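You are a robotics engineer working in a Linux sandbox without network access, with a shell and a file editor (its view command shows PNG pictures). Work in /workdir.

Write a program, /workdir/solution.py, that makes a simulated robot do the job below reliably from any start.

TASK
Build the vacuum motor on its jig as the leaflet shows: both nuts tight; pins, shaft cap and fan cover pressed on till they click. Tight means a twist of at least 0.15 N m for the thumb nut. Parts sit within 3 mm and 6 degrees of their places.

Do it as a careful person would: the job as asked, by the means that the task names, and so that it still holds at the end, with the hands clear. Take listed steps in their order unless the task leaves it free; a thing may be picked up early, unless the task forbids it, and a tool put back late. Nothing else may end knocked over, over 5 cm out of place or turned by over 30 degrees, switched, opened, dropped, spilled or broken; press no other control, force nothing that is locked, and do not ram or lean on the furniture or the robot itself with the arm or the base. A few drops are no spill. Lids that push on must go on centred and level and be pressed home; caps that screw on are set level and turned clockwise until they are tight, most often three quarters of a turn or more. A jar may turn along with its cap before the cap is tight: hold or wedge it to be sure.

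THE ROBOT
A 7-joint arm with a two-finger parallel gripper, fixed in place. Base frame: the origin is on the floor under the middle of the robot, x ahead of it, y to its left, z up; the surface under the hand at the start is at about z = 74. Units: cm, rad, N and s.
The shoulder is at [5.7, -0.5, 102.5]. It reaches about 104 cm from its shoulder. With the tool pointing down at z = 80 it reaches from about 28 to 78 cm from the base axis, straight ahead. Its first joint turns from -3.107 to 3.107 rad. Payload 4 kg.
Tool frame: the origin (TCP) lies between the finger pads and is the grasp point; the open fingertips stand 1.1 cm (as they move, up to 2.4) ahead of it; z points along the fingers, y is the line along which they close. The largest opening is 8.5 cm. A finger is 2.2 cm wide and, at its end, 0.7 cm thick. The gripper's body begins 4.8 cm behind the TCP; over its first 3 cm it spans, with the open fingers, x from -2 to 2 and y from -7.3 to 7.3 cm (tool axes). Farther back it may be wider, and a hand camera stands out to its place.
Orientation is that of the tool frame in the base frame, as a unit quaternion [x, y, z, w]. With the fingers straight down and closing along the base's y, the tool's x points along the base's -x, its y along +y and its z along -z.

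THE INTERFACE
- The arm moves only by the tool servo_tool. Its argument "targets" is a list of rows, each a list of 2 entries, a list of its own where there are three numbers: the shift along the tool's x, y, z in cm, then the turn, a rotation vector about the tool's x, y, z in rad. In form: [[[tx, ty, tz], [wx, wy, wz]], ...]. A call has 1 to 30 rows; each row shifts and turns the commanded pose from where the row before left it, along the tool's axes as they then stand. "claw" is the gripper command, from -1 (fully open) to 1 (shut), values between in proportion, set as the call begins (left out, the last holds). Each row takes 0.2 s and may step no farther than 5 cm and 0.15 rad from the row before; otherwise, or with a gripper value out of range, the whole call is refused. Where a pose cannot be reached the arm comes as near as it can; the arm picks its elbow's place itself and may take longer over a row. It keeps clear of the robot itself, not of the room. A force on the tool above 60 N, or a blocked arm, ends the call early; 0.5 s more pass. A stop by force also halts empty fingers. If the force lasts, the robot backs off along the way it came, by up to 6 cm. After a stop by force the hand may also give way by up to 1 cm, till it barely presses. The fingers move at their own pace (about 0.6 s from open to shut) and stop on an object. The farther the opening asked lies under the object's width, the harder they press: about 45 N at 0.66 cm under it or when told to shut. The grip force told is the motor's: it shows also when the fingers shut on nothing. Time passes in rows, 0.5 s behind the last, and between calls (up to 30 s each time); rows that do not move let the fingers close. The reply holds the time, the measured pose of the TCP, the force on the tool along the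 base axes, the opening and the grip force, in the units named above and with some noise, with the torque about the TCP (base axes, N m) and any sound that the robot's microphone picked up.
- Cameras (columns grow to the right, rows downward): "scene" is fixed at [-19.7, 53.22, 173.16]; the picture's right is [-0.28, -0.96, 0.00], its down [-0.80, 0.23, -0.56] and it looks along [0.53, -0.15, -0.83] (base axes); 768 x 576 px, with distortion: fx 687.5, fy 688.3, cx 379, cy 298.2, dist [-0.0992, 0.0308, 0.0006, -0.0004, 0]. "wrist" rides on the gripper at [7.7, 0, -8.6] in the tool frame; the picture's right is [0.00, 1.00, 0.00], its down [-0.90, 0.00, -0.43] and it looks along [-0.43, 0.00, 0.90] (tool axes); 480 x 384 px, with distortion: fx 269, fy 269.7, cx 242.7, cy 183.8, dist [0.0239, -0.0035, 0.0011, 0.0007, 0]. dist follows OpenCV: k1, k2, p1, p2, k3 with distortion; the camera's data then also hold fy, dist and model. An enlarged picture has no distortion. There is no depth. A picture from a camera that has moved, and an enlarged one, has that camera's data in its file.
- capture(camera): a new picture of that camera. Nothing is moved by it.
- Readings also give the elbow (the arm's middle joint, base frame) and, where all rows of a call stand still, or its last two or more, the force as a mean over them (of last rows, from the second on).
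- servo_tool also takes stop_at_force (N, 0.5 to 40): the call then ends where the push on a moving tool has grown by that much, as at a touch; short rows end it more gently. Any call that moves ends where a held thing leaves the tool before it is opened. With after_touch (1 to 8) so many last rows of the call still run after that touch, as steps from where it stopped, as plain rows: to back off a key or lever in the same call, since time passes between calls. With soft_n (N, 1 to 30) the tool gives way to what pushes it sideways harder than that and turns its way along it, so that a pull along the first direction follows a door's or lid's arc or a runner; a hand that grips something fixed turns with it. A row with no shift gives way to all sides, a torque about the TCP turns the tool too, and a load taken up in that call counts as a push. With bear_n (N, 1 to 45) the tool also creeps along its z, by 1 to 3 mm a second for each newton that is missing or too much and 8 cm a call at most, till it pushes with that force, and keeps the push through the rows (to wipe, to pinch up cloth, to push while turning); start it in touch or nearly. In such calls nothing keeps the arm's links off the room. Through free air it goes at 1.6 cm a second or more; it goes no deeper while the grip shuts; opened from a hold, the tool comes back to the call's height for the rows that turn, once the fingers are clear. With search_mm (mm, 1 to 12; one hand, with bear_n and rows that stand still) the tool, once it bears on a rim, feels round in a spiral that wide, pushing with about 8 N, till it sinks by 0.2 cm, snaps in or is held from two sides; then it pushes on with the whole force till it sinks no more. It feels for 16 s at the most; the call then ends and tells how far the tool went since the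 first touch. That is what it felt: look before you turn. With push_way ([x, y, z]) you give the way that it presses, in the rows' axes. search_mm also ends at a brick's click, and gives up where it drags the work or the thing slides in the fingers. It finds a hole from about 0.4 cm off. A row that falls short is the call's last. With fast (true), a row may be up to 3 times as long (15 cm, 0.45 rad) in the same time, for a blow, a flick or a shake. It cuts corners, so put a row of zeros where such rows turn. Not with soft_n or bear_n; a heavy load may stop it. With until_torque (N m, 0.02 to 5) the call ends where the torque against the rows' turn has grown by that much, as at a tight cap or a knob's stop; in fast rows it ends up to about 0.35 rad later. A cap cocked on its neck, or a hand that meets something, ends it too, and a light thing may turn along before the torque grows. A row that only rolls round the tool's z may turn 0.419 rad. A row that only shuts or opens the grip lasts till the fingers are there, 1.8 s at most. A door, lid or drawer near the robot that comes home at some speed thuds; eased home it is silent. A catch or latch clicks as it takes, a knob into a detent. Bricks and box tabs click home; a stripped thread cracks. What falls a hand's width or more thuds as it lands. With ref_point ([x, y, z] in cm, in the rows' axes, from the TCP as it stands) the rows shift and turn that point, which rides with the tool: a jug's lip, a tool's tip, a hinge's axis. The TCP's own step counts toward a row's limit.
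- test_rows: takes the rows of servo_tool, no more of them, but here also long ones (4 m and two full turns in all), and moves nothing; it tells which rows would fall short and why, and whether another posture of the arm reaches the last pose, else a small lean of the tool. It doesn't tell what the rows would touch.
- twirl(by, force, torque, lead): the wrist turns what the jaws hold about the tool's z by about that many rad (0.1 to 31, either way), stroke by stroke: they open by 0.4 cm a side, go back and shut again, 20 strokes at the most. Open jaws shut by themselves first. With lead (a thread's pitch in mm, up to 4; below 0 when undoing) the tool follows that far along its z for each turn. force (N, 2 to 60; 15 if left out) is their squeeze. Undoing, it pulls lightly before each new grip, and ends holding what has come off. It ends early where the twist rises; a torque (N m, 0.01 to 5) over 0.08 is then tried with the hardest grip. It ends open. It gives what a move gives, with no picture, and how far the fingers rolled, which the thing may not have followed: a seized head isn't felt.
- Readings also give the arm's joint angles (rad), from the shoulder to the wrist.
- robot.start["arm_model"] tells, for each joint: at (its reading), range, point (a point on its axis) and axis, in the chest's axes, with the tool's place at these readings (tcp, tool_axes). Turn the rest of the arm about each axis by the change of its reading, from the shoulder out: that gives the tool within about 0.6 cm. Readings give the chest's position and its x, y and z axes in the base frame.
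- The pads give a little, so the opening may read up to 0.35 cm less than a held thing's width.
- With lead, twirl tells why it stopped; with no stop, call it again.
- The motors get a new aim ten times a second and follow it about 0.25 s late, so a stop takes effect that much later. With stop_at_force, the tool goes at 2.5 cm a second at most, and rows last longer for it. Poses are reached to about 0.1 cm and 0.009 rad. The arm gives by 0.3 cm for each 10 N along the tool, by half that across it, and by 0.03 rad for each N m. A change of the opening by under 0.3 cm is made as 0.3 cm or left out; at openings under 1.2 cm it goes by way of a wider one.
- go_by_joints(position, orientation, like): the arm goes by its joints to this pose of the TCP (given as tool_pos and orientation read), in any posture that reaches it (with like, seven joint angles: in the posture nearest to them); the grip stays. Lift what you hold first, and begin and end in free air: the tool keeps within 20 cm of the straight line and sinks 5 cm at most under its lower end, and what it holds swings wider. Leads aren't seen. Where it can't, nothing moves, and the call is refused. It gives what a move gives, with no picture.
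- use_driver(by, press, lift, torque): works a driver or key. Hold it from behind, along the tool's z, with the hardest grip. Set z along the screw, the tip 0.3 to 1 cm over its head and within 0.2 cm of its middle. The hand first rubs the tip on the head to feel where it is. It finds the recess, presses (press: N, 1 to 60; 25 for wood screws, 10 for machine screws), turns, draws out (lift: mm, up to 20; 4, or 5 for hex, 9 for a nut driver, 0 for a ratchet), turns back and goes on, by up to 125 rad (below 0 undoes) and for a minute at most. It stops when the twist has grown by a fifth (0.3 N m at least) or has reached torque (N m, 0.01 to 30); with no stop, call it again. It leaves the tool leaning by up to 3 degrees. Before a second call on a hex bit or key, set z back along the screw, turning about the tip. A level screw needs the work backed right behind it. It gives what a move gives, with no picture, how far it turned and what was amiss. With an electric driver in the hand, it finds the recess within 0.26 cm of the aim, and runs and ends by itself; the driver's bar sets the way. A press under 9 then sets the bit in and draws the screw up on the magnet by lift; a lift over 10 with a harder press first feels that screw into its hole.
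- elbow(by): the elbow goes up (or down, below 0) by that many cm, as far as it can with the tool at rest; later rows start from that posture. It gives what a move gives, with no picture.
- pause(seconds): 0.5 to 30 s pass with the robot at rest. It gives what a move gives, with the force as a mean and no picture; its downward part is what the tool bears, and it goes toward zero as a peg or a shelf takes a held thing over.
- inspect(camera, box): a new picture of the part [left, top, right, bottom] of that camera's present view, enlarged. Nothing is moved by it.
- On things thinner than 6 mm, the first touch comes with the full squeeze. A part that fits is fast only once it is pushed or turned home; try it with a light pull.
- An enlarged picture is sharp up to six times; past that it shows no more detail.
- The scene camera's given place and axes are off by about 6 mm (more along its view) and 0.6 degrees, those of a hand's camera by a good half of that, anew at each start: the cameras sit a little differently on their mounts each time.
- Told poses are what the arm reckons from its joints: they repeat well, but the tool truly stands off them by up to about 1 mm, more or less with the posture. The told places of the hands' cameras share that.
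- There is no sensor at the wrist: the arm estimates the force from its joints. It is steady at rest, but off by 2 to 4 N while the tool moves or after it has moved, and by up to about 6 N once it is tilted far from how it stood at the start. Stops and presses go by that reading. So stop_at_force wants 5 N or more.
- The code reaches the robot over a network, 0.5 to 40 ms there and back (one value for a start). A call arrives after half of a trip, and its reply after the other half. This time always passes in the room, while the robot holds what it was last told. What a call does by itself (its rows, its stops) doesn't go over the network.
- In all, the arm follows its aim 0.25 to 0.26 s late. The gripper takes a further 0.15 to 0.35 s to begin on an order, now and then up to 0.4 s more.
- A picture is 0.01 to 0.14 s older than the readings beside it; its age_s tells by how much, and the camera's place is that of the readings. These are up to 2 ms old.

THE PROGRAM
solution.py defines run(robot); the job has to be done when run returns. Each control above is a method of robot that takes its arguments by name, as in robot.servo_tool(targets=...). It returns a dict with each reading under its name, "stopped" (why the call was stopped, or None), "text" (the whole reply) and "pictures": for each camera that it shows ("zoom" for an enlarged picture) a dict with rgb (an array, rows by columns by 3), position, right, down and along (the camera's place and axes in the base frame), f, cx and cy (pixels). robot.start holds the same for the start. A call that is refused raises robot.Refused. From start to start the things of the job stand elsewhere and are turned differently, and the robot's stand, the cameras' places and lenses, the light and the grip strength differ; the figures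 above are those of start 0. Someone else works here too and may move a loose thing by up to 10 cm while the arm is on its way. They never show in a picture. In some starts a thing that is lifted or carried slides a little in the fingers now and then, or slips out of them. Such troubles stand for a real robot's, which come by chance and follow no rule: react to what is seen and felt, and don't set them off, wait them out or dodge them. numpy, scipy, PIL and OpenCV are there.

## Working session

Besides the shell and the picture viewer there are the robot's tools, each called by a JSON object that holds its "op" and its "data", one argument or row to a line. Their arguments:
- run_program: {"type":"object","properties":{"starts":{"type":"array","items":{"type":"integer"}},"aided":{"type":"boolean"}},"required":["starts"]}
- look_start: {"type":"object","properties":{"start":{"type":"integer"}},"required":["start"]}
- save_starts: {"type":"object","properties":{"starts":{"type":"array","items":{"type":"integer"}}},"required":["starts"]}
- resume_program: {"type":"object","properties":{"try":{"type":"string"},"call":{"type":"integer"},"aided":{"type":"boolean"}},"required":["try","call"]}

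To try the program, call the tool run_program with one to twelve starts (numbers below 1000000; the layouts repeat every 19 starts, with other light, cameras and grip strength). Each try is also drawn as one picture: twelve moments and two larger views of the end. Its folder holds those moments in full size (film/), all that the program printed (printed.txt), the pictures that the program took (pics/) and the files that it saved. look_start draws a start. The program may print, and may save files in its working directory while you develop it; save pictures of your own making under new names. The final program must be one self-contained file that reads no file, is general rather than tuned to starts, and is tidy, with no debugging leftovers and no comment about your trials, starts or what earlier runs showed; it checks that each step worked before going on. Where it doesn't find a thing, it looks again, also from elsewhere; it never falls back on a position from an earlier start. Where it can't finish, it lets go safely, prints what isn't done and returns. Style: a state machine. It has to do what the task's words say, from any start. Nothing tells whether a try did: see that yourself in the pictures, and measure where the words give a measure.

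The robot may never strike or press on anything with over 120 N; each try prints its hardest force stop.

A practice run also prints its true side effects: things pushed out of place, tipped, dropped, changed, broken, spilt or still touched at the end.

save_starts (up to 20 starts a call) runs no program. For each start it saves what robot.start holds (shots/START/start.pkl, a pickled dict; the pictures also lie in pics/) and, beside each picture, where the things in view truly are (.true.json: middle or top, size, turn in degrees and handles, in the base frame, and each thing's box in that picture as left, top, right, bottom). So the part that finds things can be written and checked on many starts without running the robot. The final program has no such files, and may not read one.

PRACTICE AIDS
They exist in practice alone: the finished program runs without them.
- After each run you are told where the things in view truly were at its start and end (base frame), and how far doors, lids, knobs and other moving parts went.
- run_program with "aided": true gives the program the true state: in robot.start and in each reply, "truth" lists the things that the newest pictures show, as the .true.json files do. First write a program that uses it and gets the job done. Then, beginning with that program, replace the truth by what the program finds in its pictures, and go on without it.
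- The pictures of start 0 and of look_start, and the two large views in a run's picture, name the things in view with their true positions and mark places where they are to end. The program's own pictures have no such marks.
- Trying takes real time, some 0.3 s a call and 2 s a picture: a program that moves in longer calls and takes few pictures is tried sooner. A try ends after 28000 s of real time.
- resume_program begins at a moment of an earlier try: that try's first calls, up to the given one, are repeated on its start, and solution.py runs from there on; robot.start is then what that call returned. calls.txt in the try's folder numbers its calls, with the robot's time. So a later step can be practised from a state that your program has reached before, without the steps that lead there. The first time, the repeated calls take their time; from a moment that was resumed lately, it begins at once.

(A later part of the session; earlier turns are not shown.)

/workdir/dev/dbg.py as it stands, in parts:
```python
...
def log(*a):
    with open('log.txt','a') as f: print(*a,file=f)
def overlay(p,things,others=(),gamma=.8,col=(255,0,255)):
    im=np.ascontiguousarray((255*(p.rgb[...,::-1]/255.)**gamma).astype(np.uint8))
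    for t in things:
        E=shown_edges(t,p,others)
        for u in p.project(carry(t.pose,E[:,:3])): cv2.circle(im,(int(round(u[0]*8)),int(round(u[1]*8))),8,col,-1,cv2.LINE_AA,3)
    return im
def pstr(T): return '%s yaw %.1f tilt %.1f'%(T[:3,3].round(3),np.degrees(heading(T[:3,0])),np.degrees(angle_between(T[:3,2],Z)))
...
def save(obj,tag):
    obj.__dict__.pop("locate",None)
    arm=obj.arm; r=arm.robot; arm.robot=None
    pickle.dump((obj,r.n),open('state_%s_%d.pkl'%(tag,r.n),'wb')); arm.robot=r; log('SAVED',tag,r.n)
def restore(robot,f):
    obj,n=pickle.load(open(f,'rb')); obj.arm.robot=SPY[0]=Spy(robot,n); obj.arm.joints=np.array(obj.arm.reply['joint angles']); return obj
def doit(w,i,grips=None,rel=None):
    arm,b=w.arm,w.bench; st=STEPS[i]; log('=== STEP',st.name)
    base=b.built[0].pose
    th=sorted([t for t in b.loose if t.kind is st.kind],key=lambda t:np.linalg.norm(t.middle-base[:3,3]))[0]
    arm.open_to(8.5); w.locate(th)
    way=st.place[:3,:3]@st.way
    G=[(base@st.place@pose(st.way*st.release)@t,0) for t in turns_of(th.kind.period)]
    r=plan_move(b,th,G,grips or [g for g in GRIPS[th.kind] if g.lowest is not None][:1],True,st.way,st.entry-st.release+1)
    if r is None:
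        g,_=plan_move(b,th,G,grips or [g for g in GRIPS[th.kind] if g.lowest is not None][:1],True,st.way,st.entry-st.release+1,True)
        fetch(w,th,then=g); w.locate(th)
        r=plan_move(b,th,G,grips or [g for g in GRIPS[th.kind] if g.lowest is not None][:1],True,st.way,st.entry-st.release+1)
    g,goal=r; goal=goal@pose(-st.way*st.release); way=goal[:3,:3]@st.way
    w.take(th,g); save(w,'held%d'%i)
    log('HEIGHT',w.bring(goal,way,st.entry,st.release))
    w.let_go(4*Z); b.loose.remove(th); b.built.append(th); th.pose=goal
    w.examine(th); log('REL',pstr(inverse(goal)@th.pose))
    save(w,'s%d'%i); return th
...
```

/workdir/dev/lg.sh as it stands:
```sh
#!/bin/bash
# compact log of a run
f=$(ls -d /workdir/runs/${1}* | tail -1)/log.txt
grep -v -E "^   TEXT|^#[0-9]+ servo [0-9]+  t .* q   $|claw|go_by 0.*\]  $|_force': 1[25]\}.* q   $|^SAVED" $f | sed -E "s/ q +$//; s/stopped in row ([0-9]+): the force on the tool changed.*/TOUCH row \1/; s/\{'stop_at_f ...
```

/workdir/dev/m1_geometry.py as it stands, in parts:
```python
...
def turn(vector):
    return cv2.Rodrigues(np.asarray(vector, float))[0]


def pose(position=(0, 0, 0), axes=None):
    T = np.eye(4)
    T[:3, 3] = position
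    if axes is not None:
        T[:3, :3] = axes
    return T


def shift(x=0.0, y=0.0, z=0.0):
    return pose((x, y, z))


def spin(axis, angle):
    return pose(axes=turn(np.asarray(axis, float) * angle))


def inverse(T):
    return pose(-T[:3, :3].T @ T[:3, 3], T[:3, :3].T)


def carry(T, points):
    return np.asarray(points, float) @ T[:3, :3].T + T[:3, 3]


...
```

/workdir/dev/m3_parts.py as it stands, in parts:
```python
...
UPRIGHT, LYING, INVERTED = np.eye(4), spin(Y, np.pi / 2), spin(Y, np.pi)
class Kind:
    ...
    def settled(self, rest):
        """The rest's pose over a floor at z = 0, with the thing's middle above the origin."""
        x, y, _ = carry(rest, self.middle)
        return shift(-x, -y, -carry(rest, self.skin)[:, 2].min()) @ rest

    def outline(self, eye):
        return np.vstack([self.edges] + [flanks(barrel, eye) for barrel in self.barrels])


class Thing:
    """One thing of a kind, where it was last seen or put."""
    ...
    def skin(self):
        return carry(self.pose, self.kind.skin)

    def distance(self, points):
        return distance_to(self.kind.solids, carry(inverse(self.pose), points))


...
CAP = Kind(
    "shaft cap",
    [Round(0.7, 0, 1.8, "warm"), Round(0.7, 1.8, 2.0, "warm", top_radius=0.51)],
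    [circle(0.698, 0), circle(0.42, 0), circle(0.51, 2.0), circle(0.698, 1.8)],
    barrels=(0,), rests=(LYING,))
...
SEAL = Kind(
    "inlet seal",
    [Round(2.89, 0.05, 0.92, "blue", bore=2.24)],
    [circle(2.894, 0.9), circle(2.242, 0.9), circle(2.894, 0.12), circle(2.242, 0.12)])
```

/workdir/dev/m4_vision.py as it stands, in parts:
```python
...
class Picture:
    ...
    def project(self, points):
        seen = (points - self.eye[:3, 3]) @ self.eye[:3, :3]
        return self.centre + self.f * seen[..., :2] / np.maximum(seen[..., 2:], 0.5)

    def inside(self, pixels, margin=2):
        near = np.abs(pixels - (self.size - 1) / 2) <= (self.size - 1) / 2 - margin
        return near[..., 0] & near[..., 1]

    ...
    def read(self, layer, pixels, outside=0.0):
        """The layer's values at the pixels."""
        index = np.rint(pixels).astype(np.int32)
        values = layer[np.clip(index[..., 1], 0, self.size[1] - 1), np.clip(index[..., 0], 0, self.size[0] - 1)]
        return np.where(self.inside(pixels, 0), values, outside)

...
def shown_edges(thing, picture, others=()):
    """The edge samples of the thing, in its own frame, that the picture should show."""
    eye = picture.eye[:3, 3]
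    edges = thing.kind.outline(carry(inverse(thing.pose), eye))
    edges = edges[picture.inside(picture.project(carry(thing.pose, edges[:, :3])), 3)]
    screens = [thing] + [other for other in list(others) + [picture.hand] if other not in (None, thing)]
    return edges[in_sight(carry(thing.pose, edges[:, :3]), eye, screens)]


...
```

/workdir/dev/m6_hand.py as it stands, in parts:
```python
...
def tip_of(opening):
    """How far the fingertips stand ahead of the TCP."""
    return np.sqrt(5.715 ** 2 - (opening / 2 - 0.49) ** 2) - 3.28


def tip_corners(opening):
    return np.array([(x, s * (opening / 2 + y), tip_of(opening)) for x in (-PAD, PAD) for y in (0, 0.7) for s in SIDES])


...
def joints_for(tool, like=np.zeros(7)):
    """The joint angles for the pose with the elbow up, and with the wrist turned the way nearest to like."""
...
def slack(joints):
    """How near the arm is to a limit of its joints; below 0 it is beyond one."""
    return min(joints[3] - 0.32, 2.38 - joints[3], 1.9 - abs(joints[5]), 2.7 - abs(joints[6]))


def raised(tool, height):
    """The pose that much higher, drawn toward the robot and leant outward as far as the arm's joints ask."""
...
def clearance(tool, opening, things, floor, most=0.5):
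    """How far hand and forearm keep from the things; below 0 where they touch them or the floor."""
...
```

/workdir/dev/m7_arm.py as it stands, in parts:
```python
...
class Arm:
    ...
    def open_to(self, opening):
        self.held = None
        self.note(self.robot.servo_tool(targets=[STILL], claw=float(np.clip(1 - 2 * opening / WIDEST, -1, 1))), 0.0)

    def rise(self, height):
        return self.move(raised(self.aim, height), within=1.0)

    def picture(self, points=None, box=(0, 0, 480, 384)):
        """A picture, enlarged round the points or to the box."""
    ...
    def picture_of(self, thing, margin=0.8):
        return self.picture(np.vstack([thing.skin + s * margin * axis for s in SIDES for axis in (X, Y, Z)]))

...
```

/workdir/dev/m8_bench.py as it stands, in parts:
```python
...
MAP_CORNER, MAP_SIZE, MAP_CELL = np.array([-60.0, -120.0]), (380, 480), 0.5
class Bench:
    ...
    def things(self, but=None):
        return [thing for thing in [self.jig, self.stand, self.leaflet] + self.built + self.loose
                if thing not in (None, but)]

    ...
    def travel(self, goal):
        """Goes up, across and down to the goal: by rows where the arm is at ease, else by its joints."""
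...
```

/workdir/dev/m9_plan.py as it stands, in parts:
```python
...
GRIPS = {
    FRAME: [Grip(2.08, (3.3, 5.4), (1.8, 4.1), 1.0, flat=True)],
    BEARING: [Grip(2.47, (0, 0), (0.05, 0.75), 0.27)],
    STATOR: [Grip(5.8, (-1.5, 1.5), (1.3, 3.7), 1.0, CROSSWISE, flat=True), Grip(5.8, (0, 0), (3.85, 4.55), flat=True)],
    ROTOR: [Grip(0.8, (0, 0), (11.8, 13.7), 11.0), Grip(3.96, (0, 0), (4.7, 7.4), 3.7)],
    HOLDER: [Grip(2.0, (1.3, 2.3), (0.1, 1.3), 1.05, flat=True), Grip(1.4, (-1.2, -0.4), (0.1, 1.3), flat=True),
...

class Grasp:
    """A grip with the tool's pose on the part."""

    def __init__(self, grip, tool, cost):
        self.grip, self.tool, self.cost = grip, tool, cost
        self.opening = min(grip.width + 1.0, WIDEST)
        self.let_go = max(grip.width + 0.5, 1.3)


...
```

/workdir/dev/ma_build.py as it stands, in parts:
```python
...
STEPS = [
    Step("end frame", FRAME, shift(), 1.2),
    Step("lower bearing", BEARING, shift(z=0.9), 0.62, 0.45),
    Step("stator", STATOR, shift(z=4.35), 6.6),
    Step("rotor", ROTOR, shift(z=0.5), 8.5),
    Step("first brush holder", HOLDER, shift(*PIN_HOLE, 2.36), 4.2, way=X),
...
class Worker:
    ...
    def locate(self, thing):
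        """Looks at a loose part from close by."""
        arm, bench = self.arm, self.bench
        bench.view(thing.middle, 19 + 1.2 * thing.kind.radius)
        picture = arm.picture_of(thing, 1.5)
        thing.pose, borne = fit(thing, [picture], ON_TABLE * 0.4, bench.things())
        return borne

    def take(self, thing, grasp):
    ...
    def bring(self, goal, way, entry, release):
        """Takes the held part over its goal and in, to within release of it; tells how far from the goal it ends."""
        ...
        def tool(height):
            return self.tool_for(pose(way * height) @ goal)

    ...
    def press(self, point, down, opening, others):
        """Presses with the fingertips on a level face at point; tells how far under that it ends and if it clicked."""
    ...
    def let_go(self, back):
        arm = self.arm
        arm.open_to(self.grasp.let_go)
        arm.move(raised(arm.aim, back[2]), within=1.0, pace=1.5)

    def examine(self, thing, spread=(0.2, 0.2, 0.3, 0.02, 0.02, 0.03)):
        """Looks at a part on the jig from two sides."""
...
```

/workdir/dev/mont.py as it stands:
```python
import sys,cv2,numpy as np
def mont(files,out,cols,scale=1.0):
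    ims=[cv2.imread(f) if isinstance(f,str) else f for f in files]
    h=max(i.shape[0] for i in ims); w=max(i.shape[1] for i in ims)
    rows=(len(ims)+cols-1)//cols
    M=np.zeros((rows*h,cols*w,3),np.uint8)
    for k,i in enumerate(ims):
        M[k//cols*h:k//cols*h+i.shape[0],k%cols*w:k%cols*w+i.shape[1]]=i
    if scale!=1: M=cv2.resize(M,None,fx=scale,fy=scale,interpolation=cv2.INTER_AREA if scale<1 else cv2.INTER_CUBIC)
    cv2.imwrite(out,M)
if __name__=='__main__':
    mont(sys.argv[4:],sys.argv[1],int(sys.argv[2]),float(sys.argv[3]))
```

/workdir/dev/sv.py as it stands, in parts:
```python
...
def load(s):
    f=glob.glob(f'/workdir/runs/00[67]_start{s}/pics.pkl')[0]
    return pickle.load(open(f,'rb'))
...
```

```bash
cd /workdir/dev; cp m9_plan.py old_m9.py; cp ma_build.py old_ma.py; python - <<'EOF'
s=open('m9_plan.py').read()
a=s.index('class Grasp:')
head=s[:a]
body='''class Target:
    """Where a part is to go next. goals are pairs of a pose and its cost; way is the side from which the part comes,
    in its own axes. entry: how far from the goal it meets what takes it, 0 on the mat. release: how far from the goal
    the fingers let it go."""

    def __init__(self, goals, grips, way=Z, entry=0.0, release=0.0):
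        self.goals, self.grips, self.way, self.entry, self.release = goals, grips, way, entry, release


class Grasp:
    """A grip with the tool's pose on the part."""

    def __init__(self, grip, tool, cost):
        self.grip, self.tool, self.cost = grip, tool, cost
        self.opening = min(grip.width + 1.0, WIDEST)
        self.let_go = max(grip.width + 0.5, 1.3)


class Move:
    """A part's way from where it lies to one of a target's goals."""

    def __init__(self, thing, grasp, target, goal, cost):
        self.thing, self.grasp, self.target, self.goal, self.cost = thing, grasp, target, goal, cost


def turns_of(period, step=np.pi / 12):
    """The turns about z by multiples of the period, or in small steps all round where there is none."""
    return [spin(Z, angle) for angle in np.arange(0, 2 * np.pi - 0.01, period or step)]


def seat_pads(grip, frame, axes, limits):
    """Where the TCP goes so that the pads bear best on the patch, and how well they do (0 to 1).

    Each limit is a direction and the least level along it that the fingertips may reach."""
    patch, tip = carry(frame, grip.patch), tip_of(grip.width)
    middle = patch.mean(0)
    flat = (patch - middle) @ axes
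    x, depth = (grid.ravel() for grid in np.meshgrid(np.arange(-1.5, 1.51, 0.05), np.arange(-0.4, 2.0, 0.05)))
    offsets = np.column_stack([x, np.zeros_like(x), tip - depth])
    corners = np.vstack([tip_corners(grip.width), tip_corners(min(grip.width + 1.0, WIDEST))])
    allowed = np.ones(len(x), bool)
    for way, least in limits:
        allowed &= middle @ way + (corners @ axes.T @ way).min() - offsets @ axes.T @ way >= least
    if not allowed.any():
        return None, 0.0
    x, depth = x[allowed], depth[allowed]
    within = np.minimum(PAD - np.abs(x[:, None] + flat[:, 0]), depth[:, None] - flat[:, 2])
    bite = np.sqrt(np.clip(within / 0.6, 0, 1)).mean(1)
    best = np.argmax(bite - 0.02 * np.abs(x) - 0.01 * depth)
    return middle - axes @ offsets[allowed][best], bite[best]


def awkwardness(tool):
    """A cost for the hand's tilt and for a strained posture; endless where the arm can't be there."""
    tilt = np.arccos(np.clip(-tool[2, 2], -1, 1))
    if tilt > 1.35:
        return np.inf
    joints = joints_for(tool)
    strain = 0.08 * joints[6] ** 2 + 0.5 * max(0.4 - joints[5], 0) + 2 * max(joints[3] - 2.1, joints[5] - 1.45, 0)
    return tilt ** 2 + strain if slack(joints) >= 0 else np.inf


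def grasps_of(thing, target):
    """All the ways to take the thing where it lies that also let it be put at the target."""
    floor, axis = thing.skin[:, 2].min(), thing.pose[:3, :3] @ target.way
    for grip in target.grips:
        lowest = grip.lowest if target.entry else (thing.kind.skin @ target.way).min() + 0.15
        limits = [(Z, floor + 0.15), (axis, thing.pose[:3, 3] @ axis + lowest)]
        for own_turn in turns_of(thing.kind.period * grip.flat):
            frame = thing.pose @ own_turn @ grip.frame
            slope = abs(frame[2, 1])
            for roll in (0.0, -0.25, 0.25) if grip.flat and not target.entry else (0.0,):
                for pitch in np.radians(np.arange(0, 360, 15)) if slope < 0.55 else ():
                    for flip in (0.0, np.pi) if grip.flat else (0.0,):
                        axes = frame[:3, :3] @ turn(Y * pitch) @ turn(Z * flip) @ turn(X * roll)
                        if -axes[2, 2] > 0.22 and axes[:, 2] @ axis < 0.01:
                            place, bite = seat_pads(grip, frame, axes, limits)
                            if bite > 0.12:
                                cost = 0.8 * (1 - bite) + 3 * abs(roll) + 1.5 * slope + 0.5 * (grip.lowest is None)
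                                yield Grasp(grip, inverse(thing.pose) @ pose(place, axes), cost)


def plan_move(thing, target, others, floor):
    """The best move of the thing to the target among the other things; None where there is none."""
    known = {}

    def crowding(tool, opening, grasp, steps, things):
        """A cost for coming near things at that pose and on the way to it."""
        key = (grasp.grip, opening, len(things), *np.round(tool[:3].ravel(), 1) + 0.0)
        if key not in known:
            gap = clearance(tool, grasp.grip.width, others, floor, 0.4)
            for step in steps:
                if gap > 0.06:
                    gap = min(gap, clearance(pose(step) @ tool, opening, things, floor, 0.4))
            known[key] = 3 * (0.4 - gap) if gap > 0.06 else np.inf
        return known[key]

    def strain(tool):
        key = tuple(np.round(tool[:3].ravel(), 1) + 0.0)
        if key not in known:
            known[key] = awkwardness(tool)
        return known[key]

    choices, short = [], pose(target.way * target.release)
    for grasp in grasps_of(thing, target):
        first = grasp.cost + awkwardness(thing.pose @ grasp.tool)
        if np.isfinite(first):
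            choices += [(first + cost + strain(goal @ short @ grasp.tool), grasp, goal) for goal, cost in target.goals]
    best, least = None, np.inf
    for cost, grasp, goal in sorted(choices, key=lambda choice: choice[0]):
        if cost >= least:
            break
        cost += crowding(thing.pose @ grasp.tool, grasp.opening, grasp, [0 * Z, 1.5 * Z, 4 * Z], others + [thing])
        if cost < least:
            back = goal[:3, :3] @ target.way * (target.entry - target.release + 1.0)
            cost += crowding(goal @ short @ grasp.tool, grasp.let_go, grasp, [0 * Z, back / 2, back, 4 * Z], others)
        if cost < least:
            best, least = Move(thing, grasp, target, goal, cost), cost
    return best


def free_spots(bench, thing, count=4):
    """Places on the mat, handy to the arm and with room round them, other than where the thing lies."""
    cells = bench.cells[::3, ::3].reshape(-1, 3)
    reach = np.linalg.norm((cells - SHOULDER)[:, :2], axis=1)
    size = np.linalg.norm((thing.skin - thing.middle)[:, :2], axis=1).max()
    edge = ndimage.distance_transform_edt(bench.table)[::3, ::3].ravel() * MAP_CELL - size
    usable = (reach > 40) & (reach < 70) & (edge > 3) & (np.linalg.norm(cells - thing.middle, axis=1) > 5)
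    cells, reach, room = cells[usable], reach[usable], edge[usable]
    for other in bench.things(but=thing):
        room = np.minimum(room, np.min([other.distance(cells + Z * z) for z in (0.5, 1.7, 5.0)], axis=0) - size)
    costs = (0.25 * np.maximum(6 - room, 0) + ((reach - 54) / 16) ** 2
             + 0.1 * np.maximum(20 + size - np.linalg.norm(cells - bench.jig.middle, axis=1), 0)
             + np.linalg.norm(cells - thing.middle, axis=1) / 100)
    spots = []
    for k in np.argsort(costs):
        if room[k] > 1.2 and all(np.linalg.norm(cells[k] - spot) > 6 for spot, _ in spots):
            spots.append((np.append(cells[k, :2], bench.floor), costs[k]))
        if len(spots) == count:
            break
    return spots


def on_the_mat(bench, thing, rest):
    """The target of putting the thing down somewhere free, to lie as in the pose rest."""
    rest = thing.kind.settled(pose(axes=rest[:3, :3]))
    goals = [(pose(spot) @ yaw @ rest, cost) for spot, cost in free_spots(bench, thing)
             for yaw in turns_of(0.0, np.pi / 6)]
    return Target(goals, GRIPS[thing.kind], rest[2, :3])


def plan_halt(bench, thing, target):
    """The best move of the thing, as it lies, to a free place from which it can be taken to the target."""
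    others, halt, known = bench.things(but=thing), on_the_mat(bench, thing, thing.pose), {}

    def onward(goal):
        axis = goal[:3, 2] if thing.kind.period == 0 else goal[:3, :2].ravel()
        key = (*np.round(carry(goal, thing.kind.middle)), *np.round(axis, 1) + 0.0)
        if key not in known:
            move = plan_move(Thing(thing.kind, goal), target, others, bench.floor)
            known[key] = move.cost if move else np.inf
        return known[key]

    halt.goals = [(goal, cost + 2 * onward(goal)) for goal, cost in halt.goals]
    return plan_move(thing, halt, others, bench.floor)
'''
open('m9_plan.py','w').write(head+body)
EOF
cat > tp3.py <<'EOF'
from dbg import *
w,n=pickle.load(open('/workdir/runs/024_start0/state_s14_639.pkl','rb')); b=w.bench; arm=w.arm
th=[t for t in b.loose if t.kind is CAP][0]; print(pstr(th.pose),th.pose[:3,2])
up=on_the_mat(b,th,UPRIGHT); up.grips=up.grips[:1]
t=time.time(); print(plan_move(th,up,b.things(but=th),b.floor),time.time()-t)
m=plan_halt(b,th,up); print(time.time()-t, m.cost,m.goal.round(2),m.grasp.tool.round(2))
th.pose=m.goal; up=on_the_mat(b,th,UPRIGHT); m=plan_move(th,up,b.things(but=th),b.floor); print(time.time()-t, m.cost,m.goal.round(2),m.grasp.tool.round(2),m.grasp.cost)
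EOF
python tp3.py
```

```text
[61.387 38.267 74.681] yaw 170.9 tilt 90.0 [ 0.981 -0.196 -0.   ]
None 0.014678716659545898
4.320638179779053 6.302290129162731 [[-0.    0.2   0.98 21.52]
 [ 0.    0.98 -0.2  52.7 ]
 [-1.   -0.   -0.   74.67]
 [ 0.    0.    0.    1.  ]] [[ 0.   -0.    1.   -1.93]
 [-0.   -1.   -0.    0.  ]
 [ 1.    0.   -0.    1.3 ]
 [ 0.    0.    0.    1.  ]]
4.448326110839844 2.309651930343769 [[ 0.87 -0.5   0.   16.5 ]
 [ 0.5   0.87  0.   52.5 ]
 [ 0.    0.    1.   73.97]
 [ 0.    0.    0.    1.  ]] [[-0.71 -0.    0.71 -1.97]
 [ 0.    1.    0.    0.  ]
 [-0.71 -0.   -0.71  2.7 ]
 [ 0.    0.    0.    1.  ]] 0.5408551332732914
```

```bash
cd /workdir/dev; python - <<'EOF'
s=open('dbg.py').read()
s=s[:s.index('def doit(')]+'''def execute(w,m):
    arm,b=w.arm,w.bench; t=m.target; th=m.thing; log('=== MOVE',th.kind.name,'cost %.2f'%m.cost,pstr(m.goal))
    w.take(th,m.grasp); save(w,'held')
    log('HEIGHT',w.bring(m.goal,m.goal[:3,:3]@t.way,t.entry,t.release)); w.let_go(4*Z); th.pose=m.goal
def build_target(b,st):
    return Target([(b.built[0].pose@st.place@t,0) for t in turns_of(st.kind.period)],GRIPS[st.kind][:1],st.way,st.entry,st.release)
def reach(w,th,target):
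    arm,b=w.arm,w.bench; arm.open_to(8.5); w.locate(th)
    m=plan_move(th,target(),b.things(but=th),b.floor)
    if m is None:
        execute(w,plan_halt(b,th,target())); arm.open_to(8.5); w.locate(th)
        m=plan_move(th,target(),b.things(but=th),b.floor)
    execute(w,m)
'''
open('dbg.py','w').write(s)
EOF
cd ..; cat > solution.py <<'EOF'
import sys; sys.path.insert(0,'/workdir/dev')
from dbg import *
MA.print=log
def run(robot):
    w=restore(robot,'/workdir/runs/024_start0/state_s14_639.pkl'); arm,b=w.arm,w.bench
    fr=b.built[0]
    for t in b.built[:1]: t.pose=shift(.03,.08)@t.pose
    th=[t for t in b.loose if t.kind is CAP][0]
    reach(w,th,lambda:on_the_mat(b,th,UPRIGHT)); save(w,'capup')
    for i,z,o in ((15,2.0,0),(16,4.2,4.9)):
        th=[t for t in b.loose if t.kind is STEPS[i].kind][0]
        reach(w,th,lambda:build_target(b,STEPS[i])); b.loose.remove(th); b.built.append(th); goal=th.pose
        w.examine(th); log('REL',pstr(inverse(goal)@th.pose)); save(w,'s%d'%i)
        w.press(carry(goal,[0,0,z]),1.0,o,b.things(but=th)); th.pose=goal; arm.open_to(8.5)
        w.examine(th); log('REL',pstr(inverse(goal)@th.pose)); save(w,'p%d'%i)
EOF
```

```text
(no output)
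```

{"op": "resume_program", "data": {
  "try": "024_start0",
  "call": 639
}}

```text
start 0: the program ran to its end; ended at 1756 s after 118 calls; force stops 0; side effects: none; picture: runs/026_start0/film.png
truly, at the start (base frame, cm): end frame middle [25.2, 42.9, 79.8], turned -14.0 degrees; wound stator middle [13.8, 56.0, 76.3], turned -139.0 degrees; wound rotor middle [55.9, 0.4, 76.0], turned -8.0 degrees; fan bracket middle [23.2, 70.0, 75.5], turned -80.0 degrees; shaft spacer middle [35.6, 48.5, 74.5], turned -54.0 degrees; fan impeller middle [40.8, 56.9, 75.0], turned -44.0 degrees; flanged collar middle [48.6, 22.7, 74.5], turned -15.0 degrees; inlet seal middle [54.6, 43.1, 74.5], turned 122.0 degrees; motor bearing middle [35.4, 21.6, 74.4], turned 52.0 degrees; brush holder middle [29.1, 31.4, 74.7], turned 56.0 degrees; motor bearing middle [67.5, -3.2, 74.4], turned 170.0 degrees; brush holder middle [48.9, 46.7, 74.7], turned -140.0 degrees; shaft cap middle [62.3, 38.0, 74.7], turned 169.0 degrees; fan cover middle [80.7, 10.7, 76.7], turned -14.0 degrees; lock pin middle [67.4, 5.3, 74.6], turned -108.0 degrees; lock pin middle [54.7, 48.3, 74.6], turned 79.0 degrees
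truly, at the end (base frame, cm): end frame middle [46.3, 35.0, 81.2], turned -45.0 degrees; wound stator middle [46.3, 35.0, 82.1], turned 135.0 degrees; fan bracket middle [46.3, 35.0, 85.1], turned -45.0 degrees; fan impeller middle [46.3, 35.1, 88.7], turned -59.0 degrees; flanged collar middle [46.4, 35.1, 88.3], turned 75.0 degrees; inlet seal middle [54.6, 43.1, 74.5], turned 122.0 degrees; brush holder middle [49.3, 32.1, 78.5], turned -45.0 degrees; brush holder middle [43.3, 38.0, 78.5], turned 135.0 degrees; shaft cap middle [46.3, 35.1, 89.9], turned -175.0 degrees; fan cover middle [46.3, 35.0, 88.2], turned 15.0 degrees; lock pin middle [43.0, 38.3, 79.4], turned 135.0 degrees; leaflet middle [71.6, 53.0, 87.3], turned -51.0 degrees
```

```bash
cd /workdir; dev/lg.sh 026 170 | grep -v "^#[0-9]* servo 3 " | tail -75; ls runs/026_start0 runs/026_start0/fits
```

```text
FIT f0644_01 shaft cap step [ 0.027 -0.043 0.002 -0. -0. 0.008] borne 0.66 [61.412 38.216 74.684] yaw -11.5 tilt 90.0
=== MOVE shaft cap cost 6.29 [21.518 52.688 74.67 ] yaw -11.5 tilt 90.0
FIT f0647_02 shaft cap step [-0.04 0.005 0.001 0. 0. 0.002] borne 0.77 [61.371 38.219 74.684] yaw 169.2 tilt 90.0
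FIT f0652_03 shaft cap step [-0.008 0.023 -0.032 -0. -0.005 -0.003] borne 0.66 [61.37 38.27 77.747] yaw 166.9 tilt 90.3
FIT f0654_04 shaft cap step [-0.007 0.011 0.009 -0. -0.004 -0.006] borne 0.63 [21.487 52.594 76.659] yaw 138.3 tilt 90.4
#657 servo 4 saf10 [22.84, 52.45, 76.6] F [-1.2, -1.8, 7.9] o 1.36
HEIGHT -0.011896126371482293
FIT f0662_05 shaft cap step [ 0.054 0.041 0.005 -0. -0. -0.012] borne 0.58 [21.574 52.741 74.675] yaw -12.0 tilt 90.0
=== MOVE shaft cap cost 2.31 [16.5 52.5 73.97] yaw 30.0 tilt 0.0
FIT f0666_06 shaft cap step [ 0.038 0.053 0.001 -0. -0. 0.001] borne 0.77 [21.611 52.792 74.676] yaw -11.7 tilt 90.0
FIT f0671_07 shaft cap step [ 0.036 0.019 -0.006 -0. -0. -0.004] borne 0.69 [21.608 52.783 77.758] yaw 93.3 tilt 90.0
FIT f0673_08 shaft cap step [ 0.001 0.003 -0.007 0.001 -0.004 -0.003] borne 0.64 [16.433 52.446 76.027] yaw 30.1 tilt 0.4
#676 servo 4 saf10 [14.81, 51.59, 76.72] F [-2.4, 0.5, 6.0] o 1.36
HEIGHT 0.05575581895212167
FIT f0682_09 shaft cap step [ 0.054 0.092 0.001 -0. 0. -0.062] borne 0.22 [16.554 52.592 73.971] yaw 26.4 tilt 0.0
=== MOVE shaft cap cost 0.85 [46.379 35.139 88.863] yaw 0.1 tilt 0.0
FIT f0685_10 shaft cap step [-0.02 -0.02 0.001 0. -0. -0. ] borne 0.80 [16.534 52.571 73.972] yaw 26.4 tilt 0.0
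FIT f0690_11 shaft cap step [-0.038 0.012 -0.033 -0.001 0.006 0. ] borne 0.72 [16.494 52.515 77.054] yaw 26.5 tilt 0.2
FIT f0692_12 shaft cap step [ 0.001 0. 0.005 -0. 0.004 0. ] borne 0.71 [46.371 35.104 91.835] yaw 0.0 tilt 0.3
#695 servo 4 saf10 [46.38, 35.19, 92.42] F [-0.3, 1.5, -0.6] o 1.4
HEIGHT 0.47261547305619034
FIT f0702_13 shaft cap step [-0.003 0.024 0.176 -0.007 -0.003 -0. ] borne 0.71 [46.378 35.157 89.039] yaw 0.1 tilt 0.4
REL [-0. 0.017 0.176] yaw -0.0 tilt 0.4
#705 servo 2 saf10 [46.39, 35.04, 94.89] F [-1.2, 0.7, -0.2] o 0.0
#706 servo 8 saf8 [46.42, 35.1, 93.38] F [-1.2, 0.1, 0.3] o 0.0 q [0.9, 0.6, 0.4, 1.4, -0.2, 1.2, 0.2] TOUCH row 8
press 0.07 [-1.7, -0.5, 4.4] None
press 0.05 [-2.3, -1.3, 8.9] None
press 0.03 [-3.1, -2.1, 13.5] None
press -0.07 [-3.1, -3.5, 15.8] snap
FIT f0718_14 shaft cap step [ 0.018 0.034 0.002 -0.002 0.005 -0. ] borne 0.76 [46.392 35.171 88.865] yaw 0.1 tilt 0.3
REL [0.013 0.032 0.002] yaw -0.0 tilt 0.3
FIT f0721_15 fan cover step [ 0.014 0.005 -0.016 0. 0. -0. ] borne 0.78 [80.827 10.78 73.95 ] yaw -0.0 tilt 0.0
=== MOVE fan cover cost 0.42 [46.38 35.138 85.423] yaw 30.1 tilt 0.0
FIT f0724_16 fan cover step [-0.078 -0.061 -0. -0. 0. 0. ] borne 0.73 [80.748 10.72 73.95 ] yaw -0.0 tilt 0.0
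FIT f0729_17 fan cover step [ 0.057 0.007 0.017 -0. -0.026 -0.001] borne 0.80 [80.714 10.667 77.038] yaw 0.0 tilt 1.4
FIT f0731_18 fan cover step [ 0.005 0.003 -0.009 -0. -0.002 -0.001] borne 0.72 [46.378 35.025 92.016] yaw 30.1 tilt 0.2
#734 servo 17 saf10 [46.35, 35.1, 92.67] F [-0.2, 1.5, -0.2] o 4.28
HEIGHT 0.4330607674793966
FIT f0740_19 fan cover step [ 0.013 -0.041 0.16 0.014 -0.008 0. ] borne 0.68 [46.416 35.135 85.583] yaw 30.1 tilt 0.9
REL [ 0.03 -0.021 0.16 ] yaw -0.0 tilt 0.9
#743 servo 2 saf10 [46.35, 35.13, 93.3] F [-0.3, 0.9, 1.2] o 4.84
#744 servo 8 saf8 [46.37, 35.13, 92.05] F [-1.0, -0.1, 1.2] o 4.84 q [0.7, 0.6, 0.0, 1.4, -0.0, 1.1, 0.0] TOUCH row 8
press 0.29 [-1.5, -0.7, 5.1] None
press 0.28 [-2.5, -1.5, 9.9] None
press 0.26 [-3.7, -2.4, 14.7] None
press 0.26 [-4.9, -3.5, 19.4] None
press 0.15 [-6.5, -5.1, 23.8] snap
FIT f0757_20 fan cover step [ 0.015 -0.041 0.084 0.014 -0.007 0. ] borne 0.66 [46.414 35.136 85.508] yaw 30.1 tilt 0.9
REL [ 0.029 -0.019 0.085] yaw -0.0 tilt 0.9
runs/026_start0:
calls.txt
film
film.png
fits
log.txt
pics
printed.txt
solution.py
state_capup_678.pkl
state_held_652.pkl
state_held_671.pkl
state_held_690.pkl
state_held_729.pkl
state_p15_718.pkl
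state_p16_757.pkl
state_s15_702.pkl
state_s16_740.pkl

runs/026_start0/fits:
f0644_01.pkl
f0644_01.png
f0647_02.pkl
f0647_02.png
f0652_03.pkl
f0652_03.png
f0654_04.pkl
f0654_04.png
f0662_05.pkl
f0662_05.png
f0666_06.pkl
f0666_06.png
f0671_07.pkl
f0671_07.png
f0673_08.pkl
f0673_08.png
f0682_09.pkl
f0682_09.png
f0685_10.pkl
f0685_10.png
f0690_11.pkl
f0690_11.png
f0692_12.pkl
f0692_12.png
f0702_13.pkl
f0702_13.png
f0718_14.pkl
f0718_14.png
f0721_15.pkl
f0721_15.png
f0724_16.pkl
f0724_16.png
f0729_17.pkl
f0729_17.png
f0731_18.pkl
f0731_18.png
f0740_19.pkl
f0740_19.png
f0757_20.pkl
f0757_20.png
```

```bash
cd /workdir/runs/026_start0; python ../../dev/mont.py /tmp/v/a.png 2 0.6 fits/f0757_20.png fits/f0718_14.png fits/f0682_09.png fits/f0731_18.png; grep "^#74[4-9]\|^#75[0-2]" log.txt | cut -c1-150; python -c "
from PIL import Image; print(Image.open('/tmp/v/a.png').size)"
```

```text
#744 servo 8 {'stop_at_force': 8} t 1730.8 [46.37, 35.13, 92.05] F [-1.0, -0.1, 1.2] o 4.84 q [0.7, 0.6, 0.0, 1.4, -0.0, 1.1, 0.0] stopped in row 8: t
#745 servo 3  t 1731.9 [46.38, 35.14, 92.03] F [-1.5, -0.7, 5.1] o 4.84 q   
#746 servo 3  t 1733.1 [46.39, 35.15, 92.02] F [-2.5, -1.5, 9.9] o 4.88 q   
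#747 servo 3  t 1734.2 [46.39, 35.15, 92.0] F [-3.7, -2.4, 14.7] o 4.91 q   
#748 servo 3  t 1735.3 [46.35, 35.17, 92.0] F [-4.9, -3.5, 19.4] o 4.97 q   
#749 servo 3  t 1736.5 [46.3, 35.14, 91.89] F [-6.5, -5.1, 23.8] o 4.97 q   {'heard': 'snap'}
#750 servo 6  t 1738.2 [46.39, 35.17, 93.6] F [0.0, 0.0, -1.6] o 4.84 q   
#751 servo 2  t 1739.1 [46.4, 35.16, 97.54] F [-1.0, 1.2, 0.0] o 4.84 q   
#752 servo 1 {'claw': -1.0} t 1740.5 [46.4, 35.17, 97.55] F [-0.9, 1.2, 0.0] o 8.52 q   
(1152, 461)
```

View /tmp/v/a.png

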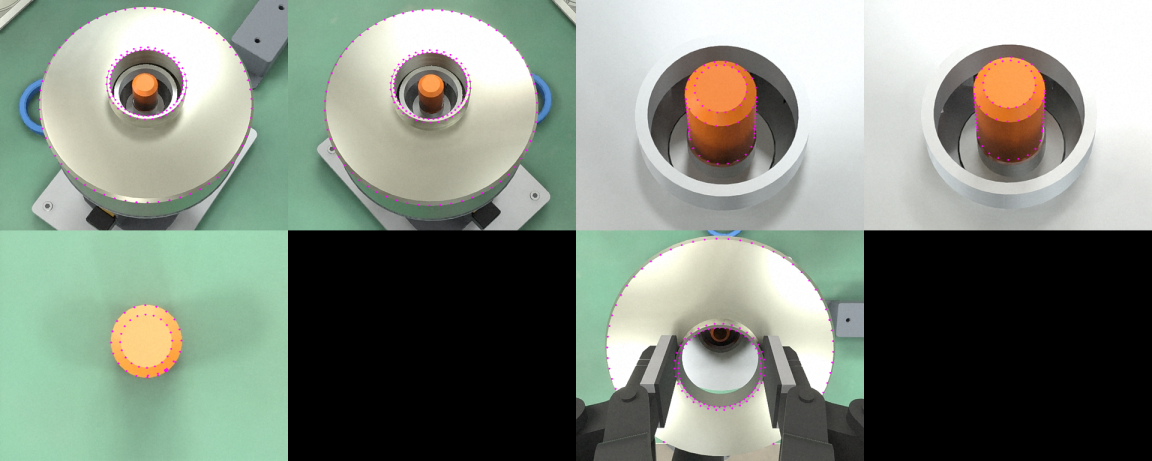

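```bash
cd /workdir
python - <<'EOF'
s=open('/workdir/dev/m4_vision.py').read()
s=s.replace('''    edges = thing.kind.outline(carry(inverse(thing.pose), eye))
    edges = edges[picture.inside(picture.project(carry(thing.pose, edges[:, :3])), 3)]
''','''    edges = thing.kind.outline(carry(inverse(thing.pose), eye))
    rays = edges[:, :3] - carry(inverse(thing.pose), eye)
    edges = edges[np.abs((rays * edges[:, 3:]).sum(1)) < 0.97 * np.linalg.norm(rays, axis=1)]
    edges = edges[picture.inside(picture.project(carry(thing.pose, edges[:, :3])), 3)]
''')
open('/workdir/dev/m4_vision.py','w').write(s)
EOF
cat > solution.py <<'EOF'
import sys; sys.path.insert(0,'/workdir/dev')
from dbg import *
MA.print=log
def run(robot):
    w=restore(robot,'/workdir/runs/026_start0/state_p16_757.pkl'); arm,b=w.arm,w.bench
    th=[t for t in b.loose if t.kind is SEAL][0]
    reach(w,th,lambda:build_target(b,STEPS[17])); b.loose.remove(th); b.built.append(th); goal=th.pose
    w.examine(th); log('REL',pstr(inverse(goal)@th.pose)); save(w,'s17')
EOF
```

```text
(no output)
```

{"op": "resume_program", "data": {
  "try": "026_start0",
  "call": 757
}}

```text
start 0: the program ran to its end; ended at 1794 s after 25 calls; force stops 0; side effects: none; picture: runs/027_start0/film.png
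truly, at the start (base frame, cm): end frame middle [25.2, 42.9, 79.8], turned -14.0 degrees; wound stator middle [13.8, 56.0, 76.3], turned -139.0 degrees; wound rotor middle [55.9, 0.4, 76.0], turned -8.0 degrees; fan bracket middle [23.2, 70.0, 75.5], turned -80.0 degrees; shaft spacer middle [35.6, 48.5, 74.5], turned -54.0 degrees; fan impeller middle [40.8, 56.9, 75.0], turned -44.0 degrees; flanged collar middle [48.6, 22.7, 74.5], turned -15.0 degrees; inlet seal middle [54.6, 43.1, 74.5], turned 122.0 degrees; motor bearing middle [35.4, 21.6, 74.4], turned 52.0 degrees; brush holder middle [29.1, 31.4, 74.7], turned 56.0 degrees; motor bearing middle [67.5, -3.2, 74.4], turned 170.0 degrees; brush holder middle [48.9, 46.7, 74.7], turned -140.0 degrees; shaft cap middle [62.3, 38.0, 74.7], turned 169.0 degrees; fan cover middle [80.7, 10.7, 76.7], turned -14.0 degrees; lock pin middle [67.4, 5.3, 74.6], turned -108.0 degrees; lock pin middle [54.7, 48.3, 74.6], turned 79.0 degrees
truly, at the end (base frame, cm): end frame middle [46.3, 35.0, 81.2], turned -45.0 degrees; wound stator middle [46.3, 35.0, 82.1], turned 135.0 degrees; fan bracket middle [46.3, 35.0, 85.1], turned -45.0 degrees; fan impeller middle [46.3, 35.1, 88.7], turned -59.0 degrees; flanged collar middle [46.4, 35.1, 88.3], turned 75.0 degrees; inlet seal middle [54.6, 43.1, 74.5], turned 122.0 degrees; brush holder middle [49.3, 32.1, 78.5], turned -45.0 degrees; brush holder middle [43.3, 38.0, 78.5], turned 135.0 degrees; shaft cap middle [46.3, 35.1, 89.9], turned -175.0 degrees; fan cover middle [46.3, 35.0, 88.2], turned 15.0 degrees; lock pin middle [43.0, 38.3, 79.4], turned 135.0 degrees; leaflet middle [71.6, 53.0, 87.3], turned -51.0 degrees
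```

```bash
cd /workdir; cut -c1-190 runs/027_start0/log.txt; cd runs/027_start0; python ../../dev/mont.py /tmp/v/a.png 2 0.7 fits/*.png
```

```text
#758 servo 1 {'claw': -1.0} t 1756.4 [46.85, 23.4, 99.9] F [-2.0, 2.6, 0.8] o 8.52 q   
#759 servo 11  t 1759.4 [50.62, 39.48, 92.83] F [-1.1, 0.4, 0.4] o 8.52 q   
FIT f0760_01 inlet seal step [-0.026  0.004  0.016  0.     0.     0.   ] borne 0.83 [54.656 43.083 73.964] yaw 0.0 tilt 0.0
=== MOVE inlet seal cost 1.37 [46.378 35.139 89.493] yaw 0.1 tilt 0.0
#761 servo 2  t 1762.4 [50.59, 39.47, 95.84] F [-0.9, 0.3, 0.1] o 8.52 q   
#762 go_by 0 {'like': [0.95, 0.9, 0.32, 0.81, -0.15, 1.51, 0.63]} t 1764.6 [50.18, 44.4, 94.28] F [-2.6, 0.6, 0.5] o 8.52 q [0.9, 0.9, 0.3, 0.8, -0.1, 1.5, 0.6]  
#763 go_by 0 {'like': [0.81, 1.11, 0.0, 0.32, 0.19, 1.9, 0.81]} t 1766.6 [53.56, 41.67, 95.77] F [-1.0, 1.3, 0.4] o 8.52 q [0.8, 1.1, 0.0, 0.3, 0.2, 1.9, 0.8]  
#764 servo 5  t 1768.3 [54.61, 42.88, 80.45] F [-0.6, 0.4, 0.8] o 8.52 q   
#765 servo 1 {'claw': -0.59} t 1769.4 [54.62, 42.88, 80.48] F [-0.1, 0.6, 0.8] o 6.84 q   
FIT f0766_02 inlet seal step [ 0.005  0.007  0.006 -0.    -0.    -0.   ] borne 0.82 [54.661 43.09  73.969] yaw -0.0 tilt 0.0
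#767 servo 2 {'stop_at_force': 15} t 1771.3 [54.6, 42.82, 77.97] F [-0.3, 0.9, 0.1] o 6.84 q   
#768 servo 5 {'stop_at_force': 12} t 1772.8 [54.59, 42.85, 76.46] F [0.0, 0.3, 1.0] o 6.84 q   
#769 servo 1 {'claw': -0.3} t 1773.9 [54.6, 42.86, 76.51] F [-0.3, 0.2, 1.4] o 5.6 q   
#770 servo 2  t 1775.0 [54.66, 42.86, 79.54] F [-0.6, -0.3, -0.1] o 5.53 q   
FIT f0771_03 inlet seal step [ 0.104 -0.008 -0.075  0.001 -0.013 -0.002] borne 0.02 [54.701 43.184 77.045] yaw 0.1 tilt 0.7
SAVED held 771
#772 servo 9  t 1777.6 [46.29, 34.75, 95.24] F [-0.7, 1.1, 0.4] o 5.53 q   
FIT f0773_04 inlet seal step [ 0.209  0.003  0.175  0.    -0.006  0.   ] borne 0.09 [46.338 35.256 92.516] yaw -0.0 tilt 0.3
#774 servo 3  t 1778.9 [46.28, 34.66, 94.55] F [0.3, 0.1, 0.3] o 5.53 q   
#775 servo 3  t 1780.0 [46.33, 34.54, 93.87] F [0.0, 1.4, -0.8] o 5.53 q   
#776 servo 8 {'stop_at_force': 10} t 1782.2 [46.35, 34.63, 92.01] F [-0.5, 0.6, 4.1] o 5.56 q   
HEIGHT -0.20265231482765908
#777 servo 1 {'claw': -0.47} t 1783.3 [46.34, 34.6, 91.82] F [-0.5, 1.7, 0.6] o 6.24 q   
#778 servo 4  t 1784.6 [46.3, 34.63, 95.84] F [-0.4, 0.2, -0.7] o 6.24 q   
#779 servo 17  t 1789.1 [36.53, 36.95, 98.13] F [-1.9, 0.2, -0.6] o 6.24 q   
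#781 servo 20  t 1793.8 [46.81, 25.18, 98.15] F [-1.1, 1.0, -0.3] o 6.24 q   
FIT f0782_05 inlet seal step [ 0.007  0.356 -0.518 -0.002  0.001 -0.   ] borne 0.17 [46.385 35.494 88.975] yaw 0.1 tilt 0.1
REL [ 0.007  0.355 -0.518] yaw -0.0 tilt 0.1
SAVED s17 782
```

View /tmp/v/a.png

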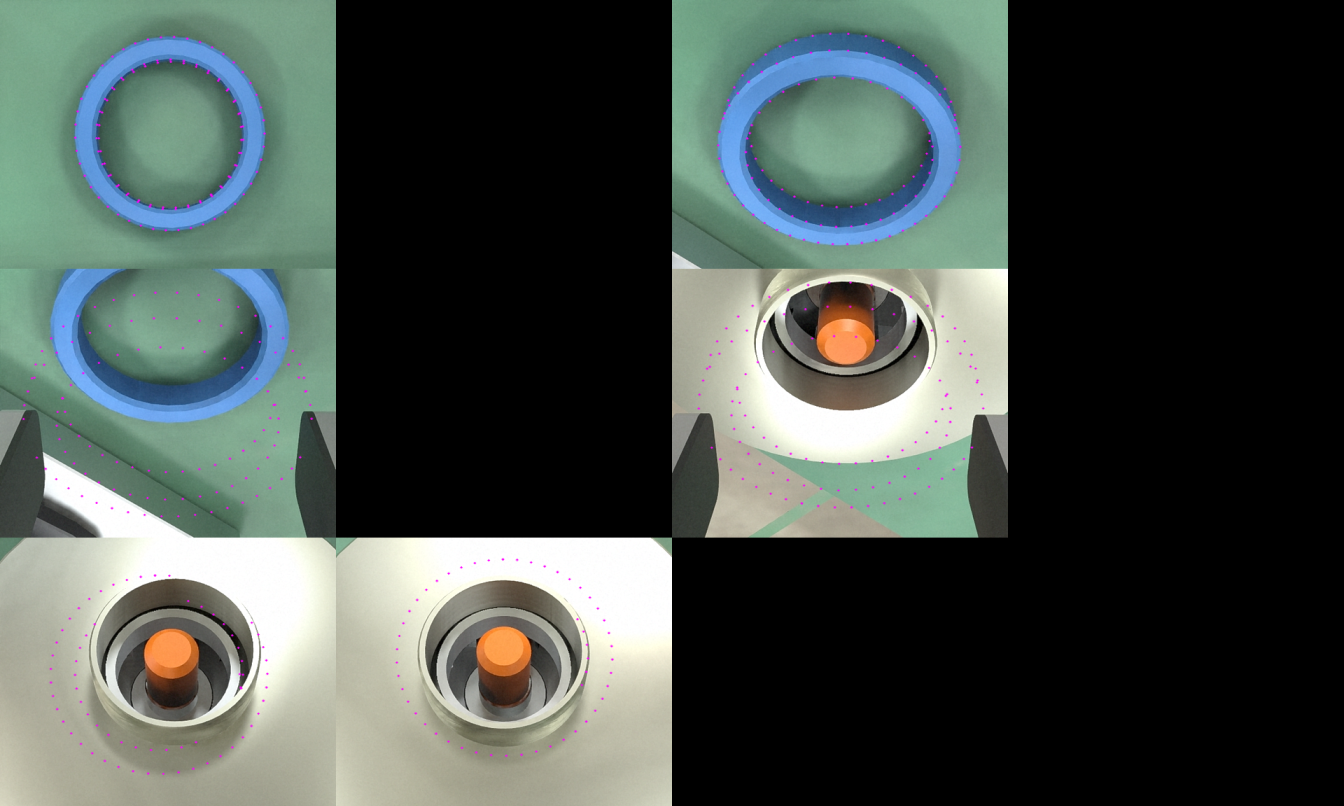

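```bash
cd /workdir; cat > solution.py <<'EOF'
import sys; sys.path.insert(0,'/workdir/dev')
from dbg import *
MA.print=log
def run(robot):
    w=restore(robot,'/workdir/runs/026_start0/state_p16_757.pkl'); arm,b=w.arm,w.bench
    th=[t for t in b.loose if t.kind is SEAL][0]
    w.locate(th); m=plan_move(th,build_target(b,STEPS[17]),b.things(but=th),b.floor)
    b.travel(raised(th.pose@m.grasp.tool,4.0)); arm.open_to(6.8); arm.move(th.pose@m.grasp.tool,.15,.5)
    for k,o in enumerate((5.5,5.2,4.9,4.5,0)):
        arm.open_to(o); log('ASK',o,arm.opening,arm.reply['grip_force'])
        cv2.imwrite('g%d.png'%k,overlay(arm.picture_of(th,1.0),[th]))
    arm.rise(3); cv2.imwrite('g5.png',overlay(arm.picture(),[])); log(arm.opening)
EOF
```

```text
(no output)
```

{"op": "resume_program", "data": {
  "try": "026_start0",
  "call": 757
}}

```text
start 0: the program ran to its end; ended at 1778 s after 19 calls; force stops 0; side effects: vm seal is still touched; picture: runs/028_start0/film.png
truly, at the start (base frame, cm): end frame middle [25.2, 42.9, 79.8], turned -14.0 degrees; wound stator middle [13.8, 56.0, 76.3], turned -139.0 degrees; wound rotor middle [55.9, 0.4, 76.0], turned -8.0 degrees; fan bracket middle [23.2, 70.0, 75.5], turned -80.0 degrees; shaft spacer middle [35.6, 48.5, 74.5], turned -54.0 degrees; fan impeller middle [40.8, 56.9, 75.0], turned -44.0 degrees; flanged collar middle [48.6, 22.7, 74.5], turned -15.0 degrees; inlet seal middle [54.6, 43.1, 74.5], turned 122.0 degrees; motor bearing middle [35.4, 21.6, 74.4], turned 52.0 degrees; brush holder middle [29.1, 31.4, 74.7], turned 56.0 degrees; motor bearing middle [67.5, -3.2, 74.4], turned 170.0 degrees; brush holder middle [48.9, 46.7, 74.7], turned -140.0 degrees; shaft cap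 middle [62.3, 38.0, 74.7], turned 169.0 degrees; fan cover middle [80.7, 10.7, 76.7], turned -14.0 degrees; lock pin middle [67.4, 5.3, 74.6], turned -108.0 degrees; lock pin middle [54.7, 48.3, 74.6], turned 79.0 degrees
truly, at the end (base frame, cm): end frame middle [46.3, 35.0, 81.2], turned -45.0 degrees; wound stator middle [46.3, 35.0, 82.1], turned 135.0 degrees; fan bracket middle [46.3, 35.0, 85.1], turned -45.0 degrees; fan impeller middle [46.3, 35.1, 88.7], turned -59.0 degrees; inlet seal middle [54.7, 43.0, 77.4], turned 121.0 degrees; brush holder middle [49.3, 32.1, 78.5], turned -45.0 degrees; brush holder middle [43.3, 38.0, 78.5], turned 135.0 degrees; shaft cap middle [46.3, 35.1, 89.9], turned -175.0 degrees; fan cover middle [46.3, 35.0, 88.2], turned 15.0 degrees; lock pin middle [43.0, 38.3, 79.4], turned 135.0 degrees; leaflet middle [71.6, 53.0, 87.3], turned -51.0 degrees
```

```bash
cd /workdir; d=$(ls -d runs/*_start0 | tail -1); echo $d; grep -A1 -E "ASK" $d/log.txt | cut -c1-150; tail -2 $d/log.txt; cd $d; python ../../dev/mont.py /tmp/v/a.png 3 0.7 g?.png
```

```text
runs/028_start0
ASK 5.5 5.56 0.6
#767 servo 1 {'claw': -0.22} t 1773.1 [54.66, 42.84, 76.46] F [1.3, 0.7, 1.9] o 5.24 q   
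ASK 5.2 5.24 1.1
#769 servo 1 {'claw': -0.15} t 1774.3 [54.66, 42.86, 76.39] F [0.2, 0.0, 2.3] o 4.8 q   
ASK 4.9 4.8 2.0
#771 servo 1 {'claw': -0.06} t 1775.3 [54.65, 42.87, 76.43] F [-0.2, -0.2, 2.0] o 4.45 q   
ASK 4.5 4.45 2.8
#773 servo 1 {'claw': 1.0} t 1777.5 [54.66, 42.83, 76.57] F [0.8, 0.6, 3.3] o 2.83 q   
ASK 0 2.83 42.8
#775 servo 2  t 1778.4 [54.68, 42.85, 79.48] F [0.5, 0.7, -0.2] o 2.83 q   
#775 servo 2  t 1778.4 [54.68, 42.85, 79.48] F [0.5, 0.7, -0.2] o 2.83 q   
2.83
```

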